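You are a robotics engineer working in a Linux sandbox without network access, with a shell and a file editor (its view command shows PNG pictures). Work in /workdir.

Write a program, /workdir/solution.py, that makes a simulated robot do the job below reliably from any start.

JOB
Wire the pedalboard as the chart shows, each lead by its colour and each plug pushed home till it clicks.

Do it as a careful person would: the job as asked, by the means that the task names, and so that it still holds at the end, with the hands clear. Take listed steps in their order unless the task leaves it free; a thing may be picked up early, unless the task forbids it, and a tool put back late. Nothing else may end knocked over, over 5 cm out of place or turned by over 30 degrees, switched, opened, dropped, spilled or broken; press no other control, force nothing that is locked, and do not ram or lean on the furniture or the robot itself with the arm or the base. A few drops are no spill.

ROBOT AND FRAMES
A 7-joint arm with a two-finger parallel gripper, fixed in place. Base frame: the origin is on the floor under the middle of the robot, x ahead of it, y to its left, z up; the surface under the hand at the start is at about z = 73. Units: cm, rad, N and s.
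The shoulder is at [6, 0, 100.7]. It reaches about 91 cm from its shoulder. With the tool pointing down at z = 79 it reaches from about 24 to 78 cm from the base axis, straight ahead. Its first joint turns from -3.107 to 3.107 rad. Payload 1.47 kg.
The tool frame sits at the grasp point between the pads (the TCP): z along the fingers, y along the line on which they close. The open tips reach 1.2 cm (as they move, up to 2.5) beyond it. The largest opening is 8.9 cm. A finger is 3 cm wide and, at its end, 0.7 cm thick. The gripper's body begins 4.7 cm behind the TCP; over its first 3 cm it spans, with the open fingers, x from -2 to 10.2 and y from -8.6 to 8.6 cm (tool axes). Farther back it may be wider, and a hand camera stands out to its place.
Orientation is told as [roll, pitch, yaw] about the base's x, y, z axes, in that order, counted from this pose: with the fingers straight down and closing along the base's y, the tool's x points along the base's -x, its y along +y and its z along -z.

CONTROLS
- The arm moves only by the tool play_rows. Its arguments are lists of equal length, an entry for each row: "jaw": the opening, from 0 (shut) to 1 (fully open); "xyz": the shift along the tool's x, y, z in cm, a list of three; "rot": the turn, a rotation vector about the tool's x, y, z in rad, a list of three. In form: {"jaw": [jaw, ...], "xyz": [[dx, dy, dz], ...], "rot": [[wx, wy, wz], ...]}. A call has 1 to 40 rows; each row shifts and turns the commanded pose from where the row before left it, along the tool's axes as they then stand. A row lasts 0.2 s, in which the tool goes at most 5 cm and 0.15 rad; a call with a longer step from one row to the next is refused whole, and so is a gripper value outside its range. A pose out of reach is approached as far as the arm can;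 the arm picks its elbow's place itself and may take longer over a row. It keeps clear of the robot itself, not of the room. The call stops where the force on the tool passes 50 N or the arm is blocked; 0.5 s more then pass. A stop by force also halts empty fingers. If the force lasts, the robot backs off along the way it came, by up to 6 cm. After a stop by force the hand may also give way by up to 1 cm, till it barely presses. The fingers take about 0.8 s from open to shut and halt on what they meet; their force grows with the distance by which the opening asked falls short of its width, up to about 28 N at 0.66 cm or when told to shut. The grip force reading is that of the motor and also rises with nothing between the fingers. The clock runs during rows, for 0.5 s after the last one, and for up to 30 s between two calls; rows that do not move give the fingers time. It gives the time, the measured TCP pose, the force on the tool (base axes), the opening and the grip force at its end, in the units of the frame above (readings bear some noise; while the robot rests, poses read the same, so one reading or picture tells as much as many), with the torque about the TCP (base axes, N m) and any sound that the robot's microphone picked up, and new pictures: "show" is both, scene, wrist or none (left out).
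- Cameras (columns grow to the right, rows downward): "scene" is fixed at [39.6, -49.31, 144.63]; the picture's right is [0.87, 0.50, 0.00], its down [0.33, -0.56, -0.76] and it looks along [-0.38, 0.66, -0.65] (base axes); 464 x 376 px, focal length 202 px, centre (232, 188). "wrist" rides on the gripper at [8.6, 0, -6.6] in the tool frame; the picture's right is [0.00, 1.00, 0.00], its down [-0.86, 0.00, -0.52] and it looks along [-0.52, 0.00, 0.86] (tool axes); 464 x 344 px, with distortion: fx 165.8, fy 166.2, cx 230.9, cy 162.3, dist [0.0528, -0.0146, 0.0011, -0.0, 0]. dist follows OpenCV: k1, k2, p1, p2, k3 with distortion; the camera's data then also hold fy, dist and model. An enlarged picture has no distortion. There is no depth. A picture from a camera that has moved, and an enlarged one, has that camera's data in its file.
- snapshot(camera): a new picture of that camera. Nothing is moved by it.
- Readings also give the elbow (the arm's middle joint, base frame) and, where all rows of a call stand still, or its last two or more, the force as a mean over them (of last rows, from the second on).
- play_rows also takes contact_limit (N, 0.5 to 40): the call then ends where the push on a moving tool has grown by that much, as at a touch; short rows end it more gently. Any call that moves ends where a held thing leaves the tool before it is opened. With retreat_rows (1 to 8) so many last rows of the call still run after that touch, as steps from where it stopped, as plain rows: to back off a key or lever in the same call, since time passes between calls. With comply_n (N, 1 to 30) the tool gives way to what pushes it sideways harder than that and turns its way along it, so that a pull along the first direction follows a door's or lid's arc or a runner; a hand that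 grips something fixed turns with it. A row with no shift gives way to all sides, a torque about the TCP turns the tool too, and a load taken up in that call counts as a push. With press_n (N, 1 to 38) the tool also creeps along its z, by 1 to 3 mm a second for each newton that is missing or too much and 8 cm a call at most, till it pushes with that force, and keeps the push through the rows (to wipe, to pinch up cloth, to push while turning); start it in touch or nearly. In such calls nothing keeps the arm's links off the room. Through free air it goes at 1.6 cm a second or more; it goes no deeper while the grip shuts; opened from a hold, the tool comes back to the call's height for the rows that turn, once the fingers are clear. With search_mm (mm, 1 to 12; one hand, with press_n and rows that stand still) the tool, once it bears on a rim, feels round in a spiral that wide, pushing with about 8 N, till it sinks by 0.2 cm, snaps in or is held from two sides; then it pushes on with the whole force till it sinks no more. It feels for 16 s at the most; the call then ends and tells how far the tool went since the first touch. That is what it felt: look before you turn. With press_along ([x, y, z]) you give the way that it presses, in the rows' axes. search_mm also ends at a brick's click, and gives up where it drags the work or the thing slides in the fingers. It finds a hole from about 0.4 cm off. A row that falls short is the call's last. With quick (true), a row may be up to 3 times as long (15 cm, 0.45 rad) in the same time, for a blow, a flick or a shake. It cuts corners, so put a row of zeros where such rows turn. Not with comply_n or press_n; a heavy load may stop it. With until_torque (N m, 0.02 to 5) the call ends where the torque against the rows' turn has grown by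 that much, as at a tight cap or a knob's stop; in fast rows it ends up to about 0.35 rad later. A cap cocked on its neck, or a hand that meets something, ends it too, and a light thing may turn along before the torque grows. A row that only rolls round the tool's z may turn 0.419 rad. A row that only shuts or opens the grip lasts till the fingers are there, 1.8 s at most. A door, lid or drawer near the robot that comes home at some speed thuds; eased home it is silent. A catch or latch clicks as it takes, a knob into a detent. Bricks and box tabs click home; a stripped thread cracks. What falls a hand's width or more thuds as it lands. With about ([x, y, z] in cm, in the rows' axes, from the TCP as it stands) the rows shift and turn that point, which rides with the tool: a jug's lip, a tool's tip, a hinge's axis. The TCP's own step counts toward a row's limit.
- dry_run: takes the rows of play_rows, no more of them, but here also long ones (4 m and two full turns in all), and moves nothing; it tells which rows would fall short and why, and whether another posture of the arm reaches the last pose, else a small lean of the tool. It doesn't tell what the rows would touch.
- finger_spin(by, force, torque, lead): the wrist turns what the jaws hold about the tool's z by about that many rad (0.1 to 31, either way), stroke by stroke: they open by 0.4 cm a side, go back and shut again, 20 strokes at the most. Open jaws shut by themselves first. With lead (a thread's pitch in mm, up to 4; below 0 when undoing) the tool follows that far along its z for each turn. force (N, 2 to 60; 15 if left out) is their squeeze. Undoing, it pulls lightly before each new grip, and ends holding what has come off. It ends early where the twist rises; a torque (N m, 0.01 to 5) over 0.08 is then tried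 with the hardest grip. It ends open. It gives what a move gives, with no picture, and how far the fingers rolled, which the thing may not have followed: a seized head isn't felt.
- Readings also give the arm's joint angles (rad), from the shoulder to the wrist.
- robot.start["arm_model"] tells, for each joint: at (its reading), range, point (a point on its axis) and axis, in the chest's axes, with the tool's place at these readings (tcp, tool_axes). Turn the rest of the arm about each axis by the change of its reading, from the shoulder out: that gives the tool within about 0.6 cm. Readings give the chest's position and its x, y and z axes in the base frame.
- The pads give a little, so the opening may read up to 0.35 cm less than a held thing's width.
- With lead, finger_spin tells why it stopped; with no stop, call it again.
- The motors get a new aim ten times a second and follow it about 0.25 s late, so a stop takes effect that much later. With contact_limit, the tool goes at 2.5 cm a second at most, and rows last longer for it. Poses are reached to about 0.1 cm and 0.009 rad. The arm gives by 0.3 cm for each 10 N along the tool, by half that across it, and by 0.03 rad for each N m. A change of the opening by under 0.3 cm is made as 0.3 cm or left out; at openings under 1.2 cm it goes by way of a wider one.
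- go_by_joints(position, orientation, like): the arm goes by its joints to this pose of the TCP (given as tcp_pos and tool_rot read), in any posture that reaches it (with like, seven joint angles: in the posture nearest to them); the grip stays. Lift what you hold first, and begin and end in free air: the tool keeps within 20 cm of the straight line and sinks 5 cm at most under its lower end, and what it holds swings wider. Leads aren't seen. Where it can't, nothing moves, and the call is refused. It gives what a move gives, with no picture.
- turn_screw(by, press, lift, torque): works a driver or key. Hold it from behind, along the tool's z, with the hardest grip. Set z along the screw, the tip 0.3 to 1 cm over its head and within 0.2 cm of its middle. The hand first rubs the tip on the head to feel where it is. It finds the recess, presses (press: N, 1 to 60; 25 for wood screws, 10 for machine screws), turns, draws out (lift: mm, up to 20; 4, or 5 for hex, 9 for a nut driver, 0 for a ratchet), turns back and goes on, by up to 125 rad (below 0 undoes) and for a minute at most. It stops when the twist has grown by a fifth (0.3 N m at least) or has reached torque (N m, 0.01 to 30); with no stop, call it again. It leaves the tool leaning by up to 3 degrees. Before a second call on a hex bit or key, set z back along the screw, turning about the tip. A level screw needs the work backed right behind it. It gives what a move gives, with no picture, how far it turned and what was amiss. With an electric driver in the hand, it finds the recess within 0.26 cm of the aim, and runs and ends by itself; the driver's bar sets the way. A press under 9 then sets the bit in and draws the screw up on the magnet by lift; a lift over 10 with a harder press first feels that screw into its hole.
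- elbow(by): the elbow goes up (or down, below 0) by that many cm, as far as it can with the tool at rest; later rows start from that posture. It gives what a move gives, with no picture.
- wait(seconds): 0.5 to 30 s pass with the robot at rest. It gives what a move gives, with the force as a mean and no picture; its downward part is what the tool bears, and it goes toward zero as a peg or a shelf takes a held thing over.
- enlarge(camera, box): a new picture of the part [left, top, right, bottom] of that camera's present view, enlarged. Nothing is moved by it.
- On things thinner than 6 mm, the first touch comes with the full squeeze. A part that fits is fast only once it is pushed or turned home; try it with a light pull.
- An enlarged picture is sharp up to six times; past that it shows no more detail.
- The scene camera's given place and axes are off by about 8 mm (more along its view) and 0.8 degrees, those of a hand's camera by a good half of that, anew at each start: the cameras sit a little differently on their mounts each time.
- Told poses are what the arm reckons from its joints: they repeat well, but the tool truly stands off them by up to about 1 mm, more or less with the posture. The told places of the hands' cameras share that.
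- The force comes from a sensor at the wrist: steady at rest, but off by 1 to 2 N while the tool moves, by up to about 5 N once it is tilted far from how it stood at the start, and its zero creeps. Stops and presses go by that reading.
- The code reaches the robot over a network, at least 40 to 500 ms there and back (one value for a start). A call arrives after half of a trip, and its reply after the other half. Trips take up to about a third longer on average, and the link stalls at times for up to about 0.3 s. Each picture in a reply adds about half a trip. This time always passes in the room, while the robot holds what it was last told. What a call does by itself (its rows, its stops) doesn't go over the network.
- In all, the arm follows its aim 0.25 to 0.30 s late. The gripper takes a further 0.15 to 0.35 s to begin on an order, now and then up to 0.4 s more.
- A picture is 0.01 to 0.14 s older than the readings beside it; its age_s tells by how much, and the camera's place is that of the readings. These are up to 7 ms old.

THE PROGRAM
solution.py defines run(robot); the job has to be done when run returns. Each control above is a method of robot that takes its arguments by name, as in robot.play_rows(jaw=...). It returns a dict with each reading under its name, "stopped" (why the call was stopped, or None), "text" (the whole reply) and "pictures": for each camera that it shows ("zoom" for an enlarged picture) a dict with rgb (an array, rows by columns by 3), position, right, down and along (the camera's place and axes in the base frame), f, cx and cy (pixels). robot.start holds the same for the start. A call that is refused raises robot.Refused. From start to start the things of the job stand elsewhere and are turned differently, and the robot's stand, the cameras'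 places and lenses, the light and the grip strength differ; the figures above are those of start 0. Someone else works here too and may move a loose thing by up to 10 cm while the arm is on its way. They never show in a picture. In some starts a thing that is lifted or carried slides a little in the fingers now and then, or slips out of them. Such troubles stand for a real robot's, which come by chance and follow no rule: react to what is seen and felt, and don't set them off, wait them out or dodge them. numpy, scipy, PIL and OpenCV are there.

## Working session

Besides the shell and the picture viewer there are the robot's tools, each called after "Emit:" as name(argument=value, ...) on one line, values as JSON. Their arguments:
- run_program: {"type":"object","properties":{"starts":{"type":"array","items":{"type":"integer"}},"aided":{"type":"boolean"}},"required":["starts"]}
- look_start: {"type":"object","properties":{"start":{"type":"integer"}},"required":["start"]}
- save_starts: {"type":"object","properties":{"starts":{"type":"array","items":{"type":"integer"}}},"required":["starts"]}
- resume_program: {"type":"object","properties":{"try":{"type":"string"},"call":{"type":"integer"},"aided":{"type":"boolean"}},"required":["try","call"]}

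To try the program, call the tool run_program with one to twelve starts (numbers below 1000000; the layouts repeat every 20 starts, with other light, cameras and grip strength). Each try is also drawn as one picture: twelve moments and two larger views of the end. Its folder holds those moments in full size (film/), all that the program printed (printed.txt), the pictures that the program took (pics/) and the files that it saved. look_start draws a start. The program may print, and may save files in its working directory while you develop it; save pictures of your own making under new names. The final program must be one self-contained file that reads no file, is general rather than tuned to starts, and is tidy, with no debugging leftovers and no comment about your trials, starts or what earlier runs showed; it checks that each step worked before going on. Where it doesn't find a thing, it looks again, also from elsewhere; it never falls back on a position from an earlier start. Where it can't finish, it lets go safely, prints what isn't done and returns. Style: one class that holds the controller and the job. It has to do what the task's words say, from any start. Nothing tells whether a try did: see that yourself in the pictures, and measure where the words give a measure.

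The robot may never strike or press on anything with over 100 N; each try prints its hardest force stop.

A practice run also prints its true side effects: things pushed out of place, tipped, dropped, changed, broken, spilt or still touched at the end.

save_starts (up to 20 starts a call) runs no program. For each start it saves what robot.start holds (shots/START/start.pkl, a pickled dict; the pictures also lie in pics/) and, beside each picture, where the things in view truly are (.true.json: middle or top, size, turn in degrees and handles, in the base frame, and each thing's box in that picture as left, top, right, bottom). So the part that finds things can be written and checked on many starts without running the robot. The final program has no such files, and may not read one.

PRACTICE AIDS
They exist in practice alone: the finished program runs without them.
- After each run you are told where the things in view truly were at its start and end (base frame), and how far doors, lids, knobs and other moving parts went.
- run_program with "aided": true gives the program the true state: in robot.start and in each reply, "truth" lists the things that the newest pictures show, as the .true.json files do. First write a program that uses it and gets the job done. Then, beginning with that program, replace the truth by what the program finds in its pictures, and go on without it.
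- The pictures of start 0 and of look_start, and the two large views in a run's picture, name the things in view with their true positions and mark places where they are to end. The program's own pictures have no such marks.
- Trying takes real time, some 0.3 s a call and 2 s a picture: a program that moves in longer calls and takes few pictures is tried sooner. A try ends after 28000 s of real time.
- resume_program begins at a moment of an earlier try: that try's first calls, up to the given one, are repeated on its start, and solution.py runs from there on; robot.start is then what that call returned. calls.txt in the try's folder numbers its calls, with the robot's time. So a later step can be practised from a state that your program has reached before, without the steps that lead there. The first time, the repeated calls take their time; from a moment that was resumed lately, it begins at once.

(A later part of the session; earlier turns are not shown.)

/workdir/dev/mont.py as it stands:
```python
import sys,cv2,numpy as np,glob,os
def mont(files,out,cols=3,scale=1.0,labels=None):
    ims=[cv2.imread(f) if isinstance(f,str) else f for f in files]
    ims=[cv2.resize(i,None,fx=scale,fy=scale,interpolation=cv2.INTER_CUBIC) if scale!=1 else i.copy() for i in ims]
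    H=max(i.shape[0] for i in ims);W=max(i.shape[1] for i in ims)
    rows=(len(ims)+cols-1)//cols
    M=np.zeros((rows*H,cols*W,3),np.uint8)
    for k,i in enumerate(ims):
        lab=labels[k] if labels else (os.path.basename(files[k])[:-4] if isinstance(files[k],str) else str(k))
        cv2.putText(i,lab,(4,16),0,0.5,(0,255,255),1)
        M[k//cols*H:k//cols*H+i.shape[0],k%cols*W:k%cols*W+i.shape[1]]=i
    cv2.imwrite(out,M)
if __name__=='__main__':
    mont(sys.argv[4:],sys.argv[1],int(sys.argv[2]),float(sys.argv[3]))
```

Emit:
run_program(starts=[8], aided=true)

```text
start 8: the program ran to its end; ended at 187 s after 109 calls; force stops 0; side effects: none; picture: runs/005_start8/film.png
truly, at the start (base frame, cm): red patch lead middle [47.6, 39.5, 74.3]; red jack plug middle [45.7, 28.0, 74.7], turned 73.0 degrees; red jack plug middle [49.5, 28.0, 74.7], turned 89.0 degrees; blue patch lead middle [47.6, -19.0, 74.3]; blue jack plug middle [45.7, -9.0, 74.7], turned 82.0 degrees; blue jack plug middle [49.5, -9.0, 74.7], turned 124.0 degrees; yellow power lead middle [39.6, 41.8, 74.2]; yellow power plug middle [37.7, 32.6, 74.5], turned 95.0 degrees; yellow power plug middle [41.5, 32.6, 74.5], turned 96.0 degrees; white power lead middle [39.6, 8.0, 74.2]; white power plug middle [37.7, 17.4, 74.5], turned 84.0 degrees; white power plug middle [41.5, 17.4, 74.5], turned 89.0 degrees; purple power lead middle [39.6, -20.5, 74.2]; purple power plug middle [37.7, -9.6, 74.5], turned 90.0 degrees; purple power plug middle [41.5, -9.6, 74.5], turned 90.0 degrees; pedalboard middle [61.6, 10.0, 78.4], turned -90.0 degrees
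truly, at the end (base frame, cm): red patch lead middle [42.0, 23.2, 76.2]; red jack plug middle [51.5, 19.0, 74.7], turned 87.0 degrees; red jack plug middle [54.5, 22.9, 78.8], turned -90.0 degrees; blue patch lead middle [47.6, -19.0, 74.3]; blue jack plug middle [45.7, -9.0, 74.7], turned 145.0 degrees; blue jack plug middle [49.5, -9.0, 74.7], turned 124.0 degrees; yellow power lead middle [39.6, 41.8, 74.2]; yellow power plug middle [37.7, 32.6, 74.5], turned 95.0 degrees; yellow power plug middle [41.5, 32.6, 74.5], turned 178.0 degrees; white power lead middle [39.6, 8.0, 74.2]; white power plug middle [37.7, 17.4, 74.5], turned 101.0 degrees; white power plug middle [41.5, 17.4, 74.5], turned 89.0 degrees; purple power lead middle [40.6, 6.9, 75.4]; purple power plug middle [53.9, 12.3, 78.8], turned 170.0 degrees; purple power plug middle [43.9, -6.8, 74.5], turned -138.0 degrees; pedalboard middle [61.6, 10.0, 78.4], turned -90.0 degrees
-0.007, 0.002] F [0.0, 0.2, 0.3] o 2.08 0.0 q [0.24, 0.28, 0.23, 1.95, -0.08, 0.91, -2.64]  
go 152.3 [46.08, 22.95, 96.04] [0.005, -0.009, 0.002] F [-0.1, -0.1, 0.6] o 2.08 0.1 q [0.25, -0.03, 0.27, 2.09, 0.01, 1.07, -2.63]  
joints 157.5 [37.7, -10.23, 90.58] [-0.001, 0.0, 1.572] F [-0.2, 0.4, 0.4] o 2.08 0.1 q [-0.67, -0.42, 0.35, 2.61, 0.18, 0.93, 1.11]  
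go 158.8 [37.7, -10.17, 79.62] [0.002, 0.0, 1.574] F [-0.5, 0.1, 0.2] o 1.76 0.1 q [-0.7, -0.11, 0.41, 2.73, 0.09, 0.52, 1.19]  
go 159.8 [37.69, -10.17, 79.61] [-0.002, 0.0, 1.566] F [0.1, 0.0, 0.3] o 1.76 0.1 q [-0.7, -0.11, 0.41, 2.74, 0.09, 0.51, 1.2]  
go 163.1 [37.7, -10.17, 76.63] [0.0, 0.0, 1.573] F [-0.4, 0.3, 0.6] o 1.76 0.1 q [-0.72, 0.0, 0.41, 2.74, -0.0, 0.39, 1.26]  
go 164.6 [37.69, -10.16, 76.62] [0.0, 0.0, 1.573] F [-0.2, 0.3, 0.5] o 1.04 27.6 q [-0.72, 0.0, 0.41, 2.74, -0.0, 0.39, 1.26]  
go 166.3 [37.66, -10.24, 83.59] [0.0, 0.0, 1.566] F [-0.2, 0.2, 0.3] o 1.04 28.1 q [-0.68, -0.25, 0.38, 2.7, 0.14, 0.67, 1.16]  
go 171.2 [51.17, 12.23, 82.96] [0.004, 0.002, -0.002] F [-0.2, 0.2, -0.1] o 1.08 27.6 q [1.28, 0.39, -1.04, 2.21, 0.48, 0.79, 3.06]  
go 172.5 [50.97, 12.32, 80.77] [-0.007, -0.004, 0.002] F [-0.2, 0.2, 0.4] o 1.08 27.2 q [1.29, 0.47, -1.04, 2.22, 0.58, 0.76, 2.99]  
in 0.0 176.6 [52.19, 12.34, 80.78] [-0.007, -0.004, 0.002] F [-0.4, 0.4, 0.2] o 1.04 28.5 q [1.24, 0.5, -1.01, 2.17, 0.6, 0.78, 2.98]  
in 0.3 177.6 [52.34, 12.3, 80.86] [-0.007, -0.002, 0.003] F [-4.5, 0.4, 3.9] o 1.04 27.3 q [1.24, 0.5, -1.01, 2.16, 0.6, 0.79, 2.98]  
in 0.6 178.5 [52.53, 12.32, 80.85] [-0.007, 0.001, 0.002] F [-7.7, -0.6, 5.7] o 1.04 27.6 q [1.23, 0.51, -1.0, 2.15, 0.6, 0.8, 2.98]  
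in 0.9 179.4 [52.68, 12.33, 80.87] [-0.007, 0.005, 0.002] F [-13.1, -0.6, 8.1] o 1.04 27.9 q [1.22, 0.52, -1.0, 2.14, 0.6, 0.81, 2.97]  
in 1.2 180.4 [52.9, 12.33, 80.9] [-0.007, 0.007, 0.002] F [-13.8, 0.0, 8.3] o 1.04 28.4 q [1.21, 0.52, -1.0, 2.13, 0.61, 0.81, 2.97]  
in 1.5 181.3 [53.34, 12.32, 80.89] [-0.007, 0.004, 0.002] F [-10.1, 0.3, 6.6] o 1.04 27.8 q [1.2, 0.53, -0.99, 2.12, 0.61, 0.82, 2.97] ['heard: snap'] ['heard']
go 183.7 [53.34, 12.32, 80.89] [-0.007, 0.004, 0.002] F [-0.3, 0.3, 0.2] o 1.96 0.1 q [1.2, 0.53, -0.99, 2.12, 0.61, 0.82, 2.97]  
go 185.5 [53.66, 12.27, 87.88] [-0.004, -0.002, 0.0] F [-0.3, 0.2, 0.3] o 1.96 0.0 q [1.42, 0.55, -1.3, 2.05, 0.62, 1.02, 2.95]  
go 186.8 [45.94, 12.32, 95.9] [-0.004, -0.003, 0.0] F [-0.1, 0.2, 0.4] o 1.96 0.0 q [1.98, 0.68, -1.91, 2.2, 0.66, 1.27, 2.91]
```

```bash
cd /workdir/runs/005_start8; cut -c1-200 printed.txt | sed -e 's/ q \[[^]]*\]//'; python3 -c "
import pickle,sys,json
sys.path.insert(0,'/workdir/dev')
from mont import mont
L=pickle.load(open('log.pkl','rb'))
mont([l['pic']['rgb'][...,::-1] for l in L[:20]],'/workdir/dev/a.png',5,0.8,[l['tag'] for l in L])
"
```

```text
PROBE -0.5 [55.48 14.   83.91] [-0.5, -0.1, 0.9] [0.0, -0.02, 0.0] stopped in row 6: the force on the tool changed by as much as was asked; the commanded pose now lies on the row's line, as far along 
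PROBE 2.2 [52.72 14.04 83.11] [0.2, 0.0, 0.5] [0.0, -0.01, 0.0] stopped in row 10: the force on the tool changed by as much as was asked; the commanded pose now lies on the row's line, as far along as
PROBE 2.8 [52.21 13.98 79.73] [-0.8, 0.0, 0.2] [-0.01, -0.06, 0.0] stopped in row 24: the force on the tool changed by as much as was asked; the commanded pose now lies on the row's line, as far along
PROBE 3.4 [51.61 14.01 79.15] [-0.8, -0.1, 0.2] [0.0, -0.03, 0.01] stopped in row 15: the force on the tool changed by as much as was asked; the commanded pose now lies on the row's line, as far along
PROBE 4.0 [51.06 14.04 78.49] [-0.7, -0.2, 0.8] [0.02, -0.07, 0.0] stopped in row 19: the force on the tool changed by as much as was asked; the commanded pose now lies on the row's line, as far along
PROBE 4.5 [50.56 13.98 78.16] [-0.3, -0.1, 0.0] [0.01, -0.03, 0.01] stopped in row 12: the force on the tool changed by as much as was asked; the commanded pose now lies on the row's line, as far alon
PROBE 5.0 [49.97 14.03 77.88] [-0.5, 0.0, 0.4] [-0.01, -0.06, 0.01] stopped in row 13: the force on the tool changed by as much as was asked; the commanded pose now lies on the row's line, as far alon
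PROBE 5.5 [49.52 13.92 77.67] [-0.8, 0.1, 0.8] [-0.04, -0.08, -0.01] stopped in row 14: the force on the tool changed by as much as was asked; the commanded pose now lies on the row's line, as far alo
PROBE 6.0 [49.03 13.95 77.41] [-0.4, 0.0, 0.3] [0.0, -0.05, 0.01] stopped in row 15: the force on the tool changed by as much as was asked; the commanded pose now lies on the row's line, as far along 
PROBE 6.5 [48.4  14.01 76.69] [-0.2, 0.0, 0.2] [-0.01, -0.02, 0.0] None
PROBE 7.0 [48.04 13.99 76.59] [-0.2, 0.1, 0.2] [-0.01, -0.03, 0.0] None
FRONT 1.2 [53.82 15.25 83.92] [-0.4, 0.1, 0.5] [-0.02, -0.03, 0.0] stopped in row 6: the force on the tool changed by as much as was asked; the commanded pose now lies on the row's line, as far along 
FRONT 1.7 [53.34 15.3  76.73] [-0.6, -0.3, 0.7] [0.03, -0.06, 0.01] stopped in row 34: the force on the tool changed by as much as was asked; the commanded pose now lies on the row's line, as far alon
FRONT 2.2 [52.77 15.28 76.86] [-0.1, -0.1, 0.4] [0.01, -0.02, 0.0] None
FRONT 3.0 [52.   15.3  76.77] [-0.1, 0.1, 0.2] [-0.02, -0.01, 0.0] None
FRONT 4.0 [51.1  15.33 76.56] [-0.2, 0.0, 0.2] [-0.01, -0.04, 0.0] None
joints 118.0 [49.16, 29.26, 90.85] [0.171, -0.002, -1.569] F [-0.2, 0.0, -0.1] o 2.4 0.1  
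go 119.5 [48.56, 29.33, 79.75] [0.167, 0.004, -1.571] F [0.0, 0.1, 0.5] o 2.12 0.0  
go 120.5 [48.62, 29.33, 79.8] [0.169, 0.004, -1.571] F [-0.1, 0.1, 0.4] o 2.12 0.0  
go 123.6 [49.16, 29.29, 76.89] [0.177, -0.007, -1.571] F [-0.1, 0.2, 0.4] o 2.12 0.0  
go 125.1 [49.14, 29.29, 76.91] [0.169, 0.004, -1.569] F [-0.5, -0.1, 2.6] o 1.4 28.2  
go 126.8 [49.15, 29.33, 83.78] [0.168, -0.003, -1.569] F [0.0, 0.0, -0.1] o 1.4 27.9  
go 130.2 [48.89, 22.86, 83.13] [-0.003, 0.007, -0.004] F [-0.3, 0.0, -0.1] o 1.4 27.5  
go 131.5 [48.95, 22.94, 81.14] [0.004, -0.005, -0.005] F [0.1, 0.0, 0.1] o 1.4 28.2  
in 0.0 135.5 [50.09, 22.99, 81.07] [0.004, -0.004, -0.005] F [-0.4, 0.0, 0.1] o 1.4 28.3  
in 0.3 136.4 [50.43, 22.93, 81.06] [0.004, -0.004, -0.005] F [-0.2, 0.0, 0.1] o 1.4 27.9  
in 0.6 137.6 [50.74, 22.91, 81.08] [0.004, -0.002, 0.002] F [0.8, -0.7, -2.0] o 1.4 28.1  
in 0.9 138.5 [51.05, 22.92, 81.08] [0.002, 0.0, 0.002] F [-1.0, -1.8, -0.9] o 1.4 27.7  
in 1.2 139.4 [51.19, 22.94, 81.07] [0.0, 0.002, 0.0] F [-3.7, -2.3, -1.0] o 1.4 27.6  
in 1.5 140.4 [51.39, 22.94, 81.08] [0.0, 0.002, 0.0] F [-6.1, -2.4, 1.2] o 1.4 27.5  
in 1.8 141.3 [51.76, 22.9, 81.09] [0.002, 0.004, 0.002] F [-3.1, -1.6, -1.2] o 1.4 27.8  
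in 2.1 142.5 [51.96, 22.94, 81.09] [0.0, 0.004, 0.0] F [-5.2, -2.3, 0.0] o 1.4 27.6  
in 2.4 143.4 [52.09, 22.92, 81.09] [0.0, 0.007, 0.002] F [-9.6, -3.2, 2.0] o 1.4 27.9  
in 2.7 144.3 [52.22, 22.96, 81.08] [-0.002, 0.007, -0.002] F [-14.2, -4.5, 5.4] o 1.4 27.7  
in 3.0 145.2 [52.76, 22.93, 81.09] [0.0, 0.007, 0.0] F [-8.3, -3.1, 0.7] o 1.4 28.0  
in 3.3 146.2 [53.02, 22.93, 81.08] [0.0, 0.007, 0.002] F [-8.4, -2.4, 1.0] o 1.4 28.5  
in 3.6 147.1 [53.23, 22.93, 81.07] [-0.002, 0.007, 0.0] F [-10.7, -3.0, 2.1] o 1.4 27.6 ['heard: snap'] ['heard']
go 149.2 [53.23, 22.94, 81.08] [-0.002, 0.007, 0.0] F [-0.5, -0.1, 0.2] o 2.08 0.0  
go 150.9 [53.57, 22.93, 88.14] [0.005, -0.007, 0.002] F [0.0, 0.2, 0.3] o 2.08 0.0  
go 152.3 [46.08, 22.95, 96.04] [0.005, -0.009, 0.002] F [-0.1, -0.1, 0.6] o 2.08 0.1  
joints 157.5 [37.7, -10.23, 90.58] [-0.001, 0.0, 1.572] F [-0.2, 0.4, 0.4] o 2.08 0.1  
go 158.8 [37.7, -10.17, 79.62] [0.002, 0.0, 1.574] F [-0.5, 0.1, 0.2] o 1.76 0.1  
go 159.8 [37.69, -10.17, 79.61] [-0.002, 0.0, 1.566] F [0.1, 0.0, 0.3] o 1.76 0.1  
go 163.1 [37.7, -10.17, 76.63] [0.0, 0.0, 1.573] F [-0.4, 0.3, 0.6] o 1.76 0.1  
go 164.6 [37.69, -10.16, 76.62] [0.0, 0.0, 1.573] F [-0.2, 0.3, 0.5] o 1.04 27.6  
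go 166.3 [37.66, -10.24, 83.59] [0.0, 0.0, 1.566] F [-0.2, 0.2, 0.3] o 1.04 28.1  
go 171.2 [51.17, 12.23, 82.96] [0.004, 0.002, -0.002] F [-0.2, 0.2, -0.1] o 1.08 27.6  
go 172.5 [50.97, 12.32, 80.77] [-0.007, -0.004, 0.002] F [-0.2, 0.2, 0.4] o 1.08 27.2  
in 0.0 176.6 [52.19, 12.34, 80.78] [-0.007, -0.004, 0.002] F [-0.4, 0.4, 0.2] o 1.04 28.5  
in 0.3 177.6 [52.34, 12.3, 80.86] [-0.007, -0.002, 0.003] F [-4.5, 0.4, 3.9] o 1.04 27.3  
in 0.6 178.5 [52.53, 12.32, 80.85] [-0.007, 0.001, 0.002] F [-7.7, -0.6, 5.7] o 1.04 27.6  
in 0.9 179.4 [52.68, 12.33, 80.87] [-0.007, 0.005, 0.002] F [-13.1, -0.6, 8.1] o 1.04 27.9  
in 1.2 180.4 [52.9, 12.33, 80.9] [-0.007, 0.007, 0.002] F [-13.8, 0.0, 8.3] o 1.04 28.4  
in 1.5 181.3 [53.34, 12.32, 80.89] [-0.007, 0.004, 0.002] F [-10.1, 0.3, 6.6] o 1.04 27.8 ['heard: snap'] ['heard']
go 183.7 [53.34, 12.32, 80.89] [-0.007, 0.004, 0.002] F [-0.3, 0.3, 0.2] o 1.96 0.1  
go 185.5 [53.66, 12.27, 87.88] [-0.004, -0.002, 0.0] F [-0.3, 0.2, 0.3] o 1.96 0.0  
go 186.8 [45.94, 12.32, 95.9] [-0.004, -0.003, 0.0] F [-0.1, 0.2, 0.4] o 1.96 0.0  
```

View /workdir/dev/a.png

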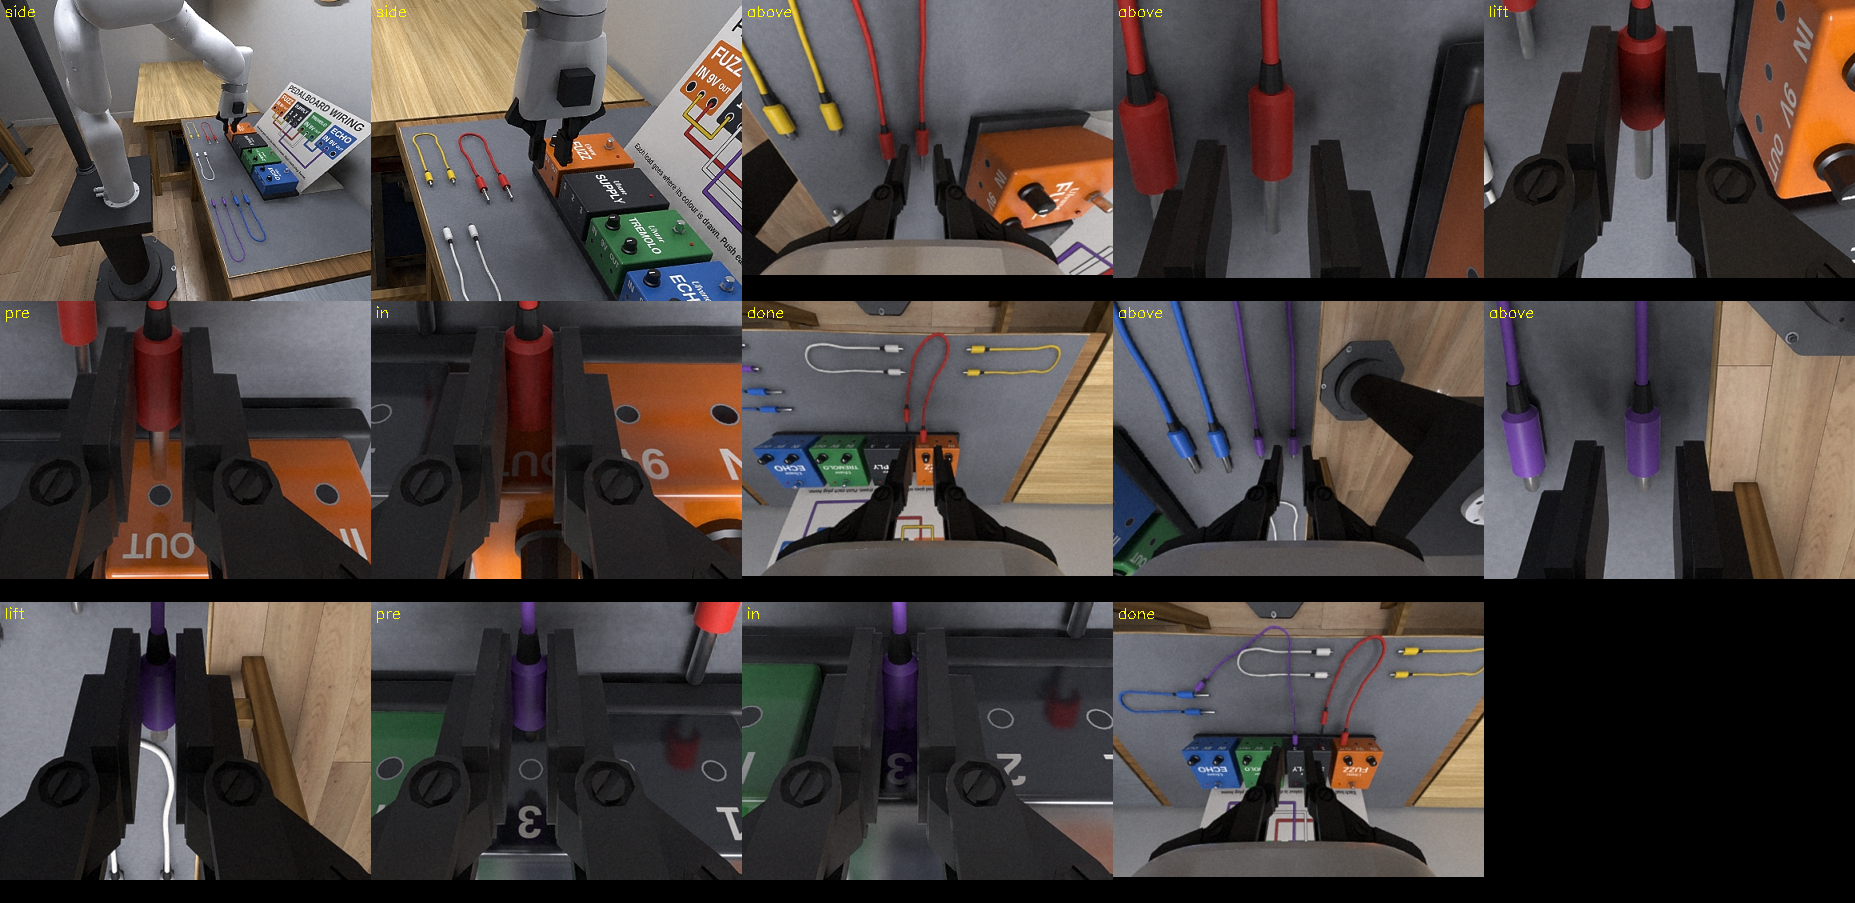

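```bash
cd /workdir/runs/005_start8; ls film; python3 -c "
import pickle,sys,json,cv2
sys.path.insert(0,'/workdir/dev')
from mont import mont
L=pickle.load(open('log.pkl','rb'))
D=[l for l in L if l['tag']=='done']
mont([cv2.rotate(l['pic']['rgb'][:220,:,::-1],cv2.ROTATE_180) for l in D],'/workdir/dev/a.png',2,2.0,[l['tag'] for l in D])
for l in D:
  for t in l['truth']:
    if 'lead' in t['name']: print(t)
print(cv2.imread('film.png').shape)
"
```

```text
00_0s.png
01_9s.png
02_32s.png
03_42s.png
04_59s.png
05_70s.png
06_93s.png
07_112s.png
08_134s.png
09_149s.png
10_176s.png
11_187s.png
{'name': 'red patch lead', 'centre': [42.0, 23.2, 76.2], 'corners': [[36.0, 24.0, 75.5], [48.0, 19.2, 74.7], [51.0, 22.9, 78.8], [36.6, 26.9, 76.2]], 'top_z': 78.8}
{'name': 'blue patch lead', 'centre': [47.6, -19.0, 74.3], 'corners': [[45.7, -12.5, 74.7], [46.2, -23.8, 74.2], [49.3, -24.0, 74.2], [49.5, -12.5, 74.7]], 'top_z': 74.7}
{'name': 'yellow power lead', 'centre': [39.6, 41.8, 74.2], 'corners': [[37.7, 47.3, 74.2], [37.7, 34.7, 74.5], [41.5, 34.7, 74.5], [40.9, 47.6, 74.2]], 'top_z': 74.5}
{'name': 'white power lead', 'centre': [39.6, 8.0, 74.2], 'corners': [[37.7, 15.3, 74.5], [38.3, 2.3, 74.2], [41.1, 2.1, 74.2], [41.5, 15.3, 74.5]], 'top_z': 74.5}
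{'name': 'purple power lead', 'centre': [39.6, -20.5, 74.2], 'corners': [[37.7, -11.7, 74.5], [38.5, -28.4, 74.2], [41.1, -28.1, 74.2], [41.5, -11.7, 74.5]], 'top_z': 74.5}
{'name': 'red patch lead', 'centre': [42.0, 23.2, 76.2], 'corners': [[36.0, 24.0, 75.5], [48.0, 19.2, 74.7], [51.0, 22.9, 78.8], [36.6, 26.9, 76.2]], 'top_z': 78.8}
{'name': 'blue patch lead', 'centre': [47.6, -19.0, 74.3], 'corners': [[45.7, -12.5, 74.7], [46.2, -23.8, 74.2], [49.3, -24.0, 74.2], [49.5, -12.5, 74.7]], 'top_z': 74.7}
{'name': 'yellow power lead', 'centre': [39.6, 41.8, 74.2], 'corners': [[37.7, 47.3, 74.2], [37.7, 34.7, 74.5], [41.5, 34.7, 74.5], [40.9, 47.6, 74.2]], 'top_z': 74.5}
{'name': 'white power lead', 'centre': [39.6, 8.0, 74.2], 'corners': [[37.7, 15.3, 74.5], [38.3, 2.3, 74.2], [41.1, 2.1, 74.2], [41.5, 15.3, 74.5]], 'top_z': 74.5}
{'name': 'purple power lead', 'centre': [40.6, 6.9, 75.4], 'corners': [[34.4, 8.0, 74.0], [42.6, -5.3, 74.5], [51.8, 12.3, 78.8], [35.6, 11.3, 74.2]], 'top_z': 78.8}
(1000, 1280, 3)
```

View /workdir/runs/005_start8/film.png

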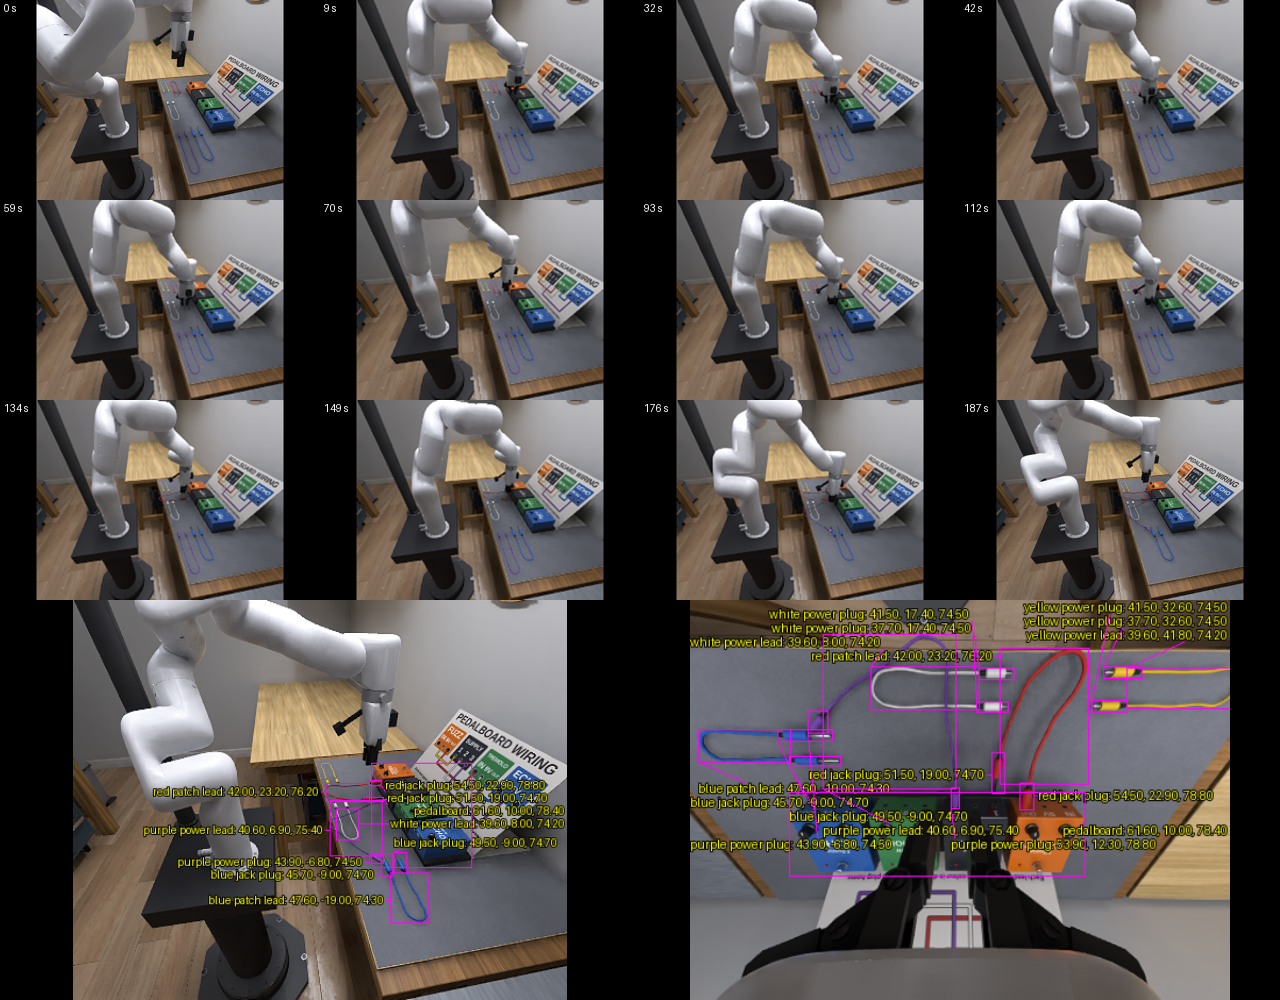

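```bash
cd /workdir; cat > dev/coarse.py <<'EOF'
import pickle,sys,json,time,numpy as np,cv2
from types import SimpleNamespace as NS
sys.path.insert(0,'/workdir/dev')
from mont import mont
def view(p):
    U,_,V=np.linalg.svd(np.array([p['right'],p['down'],p['along']]).T)
    return NS(rgb=p['rgb'],pos=np.array(p['position']),R=U@V,f=np.array([p['f'],p.get('fy',p['f'])]),c=np.array([p['cx'],p['cy']]),dist=p.get('dist'))
def project(v,P):
    q=(P-v.pos)@v.R
    xy=q[...,:2]/np.maximum(q[...,2:],1e-3)
    if v.dist is not None:
        k1,k2,p1,p2,k3=v.dist; r2=(xy**2).sum(-1,keepdims=True); far=r2>3.5; r2=np.minimum(r2,3.5)
        x,y=xy[...,:1],xy[...,1:]
        xy=xy*(1+r2*(k1+r2*(k2+r2*k3)))+np.concatenate([2*p1*x*y+p2*(r2+2*x*x),p1*(r2+2*y*y)+2*p2*x*y],-1)
    return xy*v.f+v.c
def hue_map(rgb,h,w,s0):
    hsv=cv2.cvtColor(np.clip(rgb,0,255).astype(np.float32)/255,cv2.COLOR_RGB2HSV)
    d=np.abs((hsv[...,0]-h+180)%360-180)
    return np.clip((w-d)/6+0.5,0,1)*np.clip((hsv[...,1]-s0)/0.15+0.5,0,1)*np.clip(hsv[...,2]/0.08-0.5,0,1)
out=[]
for i in range(20):
    t0=time.time()
    d=pickle.load(open(f'shots/{i}/start.pkl','rb'))
    V=[view(p) for p in d['pictures'].values()]
    g=np.arange(-110,110.1,1.0); X,Y=np.meshgrid(g,g)
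    P=np.stack([X,Y,np.full_like(X,81.4)],-1)
    M=np.zeros((3,)+X.shape,np.float32)
    for v in V:
        m=project(v,P).astype(np.float32)
        for k,(h,w,s) in enumerate([(21,9,0.62),(135,30,0.35),(218,16,0.5)]):
            M[k]+=cv2.remap(hue_map(v.rgb,h,w,s).astype(np.float32),m[...,0],m[...,1],cv2.INTER_LINEAR)
    kk=np.arange(-28,28.1,1.0); KX,KY=np.meshgrid(kk,kk); S=[]
    yaws=np.radians(np.arange(0,360,4))
    for a in yaws:
        bx=KX*np.cos(a)+KY*np.sin(a); by=-KX*np.sin(a)+KY*np.cos(a); s=[]
        for k,yc in enumerate([15.9,-5.3,-15.9]):
            ins=(np.abs(bx-6)<6)&(np.abs(by-yc)<4.7); ring=(np.abs(bx-6)<9)&(np.abs(by-yc)<7.7)&~ins
            s.append(cv2.filter2D(M[k],-1,(ins/ins.sum()-0.7*ring/ring.sum()).astype(np.float32)))
        s=np.array(s); sc=np.sqrt(np.maximum(s,0)).mean(0)**2
        sc[(X*np.cos(a)+Y*np.sin(a))<0.5*np.hypot(X,Y)]=0
        S.append(sc)
    S=np.array(S); res=[]
    for n in range(2):
        a,r,c=np.unravel_index(S.argmax(),S.shape); res.append((g[c],g[r],np.degrees(yaws[a]).round(),S.max().round(2)))
        S[:,np.hypot(X-g[c],Y-g[r])<8]=0
    T=[t for c in ['scene','wrist'] for t in json.load(open(f'shots/{i}/pics/000_{c}.true.json'))['things'] if t['name']=='red jack plug']
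    red=np.mean(list({tuple(t['centre']) for t in T}),0); yaw=0 if i in(4,8,14) else np.pi/4
    o=red[:2]+np.array([[np.cos(yaw),-np.sin(yaw)],[np.sin(yaw),np.cos(yaw)]])@[7.4,-18]
    print(i,'true',o.round(1),np.degrees(yaw),np.array(res).round(2).tolist(),'err',(np.array(res[0][:2])-o).round(1),round(time.time()-t0,2))
EOF
python3 dev/coarse.py
```

```text
0 true [46.9 37.6] 45.0 [[45.0, 36.0, 48.0, 1.2], [51.0, 42.0, 44.0, 0.51]] err [-1.9 -1.6] 0.61
1 true [35.4 49.5] 45.0 [[35.0, 50.0, 44.0, 1.36], [29.0, 44.0, 48.0, 0.55]] err [-0.4  0.5] 0.59
2 true [36.6 41.2] 45.0 [[35.0, 41.0, 48.0, 0.9], [39.0, 48.0, 12.0, 0.34]] err [-1.6 -0.2] 0.59
3 true [34.3 50.7] 45.0 [[33.0, 50.0, 44.0, 1.14], [29.0, 43.0, 48.0, 0.55]] err [-1.3 -0.7] 0.58
4 true [54.8  9.3] 0.0 [[53.0, 9.0, 356.0, 1.16], [61.0, 9.0, 0.0, 0.46]] err [-1.8 -0.3] 0.58
5 true [36.4 48.8] 45.0 [[35.0, 50.0, 44.0, 1.17], [40.0, 57.0, 8.0, 0.5]] err [-1.4  1.2] 0.58
6 true [42.4 49.5] 45.0 [[41.0, 48.0, 48.0, 1.16], [47.0, 54.0, 44.0, 0.53]] err [-1.4 -1.5] 0.59
7 true [42.4 56.6] 45.0 [[42.0, 56.0, 44.0, 0.84], [38.0, 49.0, 48.0, 0.34]] err [-0.4 -0.6] 0.57
8 true [55. 10.] 0.0 [[55.0, 9.0, 0.0, 1.13], [47.0, 8.0, 4.0, 0.54]] err [ 0. -1.] 0.57
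9 true [38.9 46. ] 45.0 [[38.0, 46.0, 44.0, 0.98], [62.0, 68.0, 44.0, 0.39]] err [-0.9  0. ] 0.59
10 true [38.9 38.9] 45.0 [[38.0, 39.0, 44.0, 1.02], [34.0, 32.0, 48.0, 0.57]] err [-0.9  0.1] 0.59
11 true [46. 46.] 45.0 [[45.0, 46.0, 44.0, 0.88], [51.0, 54.0, 8.0, 0.41]] err [-1.  0.] 0.58
12 true [42.4 49.5] 45.0 [[42.0, 50.0, 44.0, 1.03], [34.0, 49.0, 24.0, 0.55]] err [-0.4  0.5] 0.6
13 true [42.4 56.6] 45.0 [[42.0, 56.0, 44.0, 1.21], [35.0, 52.0, 44.0, 0.63]] err [-0.4 -0.6] 0.61
14 true [55. 10.] 0.0 [[55.0, 11.0, 0.0, 0.98], [47.0, 11.0, 0.0, 0.49]] err [0. 1.] 0.59
15 true [38.9 46. ] 45.0 [[39.0, 46.0, 44.0, 0.81], [46.0, 55.0, 8.0, 0.42]] err [0.1 0. ] 0.58
16 true [38.9 38.9] 45.0 [[39.0, 39.0, 44.0, 0.95], [45.0, 47.0, 8.0, 0.56]] err [0.1 0.1] 0.59
17 true [46. 46.] 45.0 [[46.0, 47.0, 44.0, 0.62], [38.0, 47.0, 20.0, 0.36]] err [0. 1.] 0.59
18 true [38.9 38.9] 45.0 [[37.0, 40.0, 44.0, 0.79], [43.0, 49.0, 8.0, 0.45]] err [-1.9  1.1] 0.58
19 true [46. 46.] 45.0 [[47.0, 48.0, 44.0, 0.79], [40.0, 44.0, 36.0, 0.41]] err [1. 2.] 0.59
```

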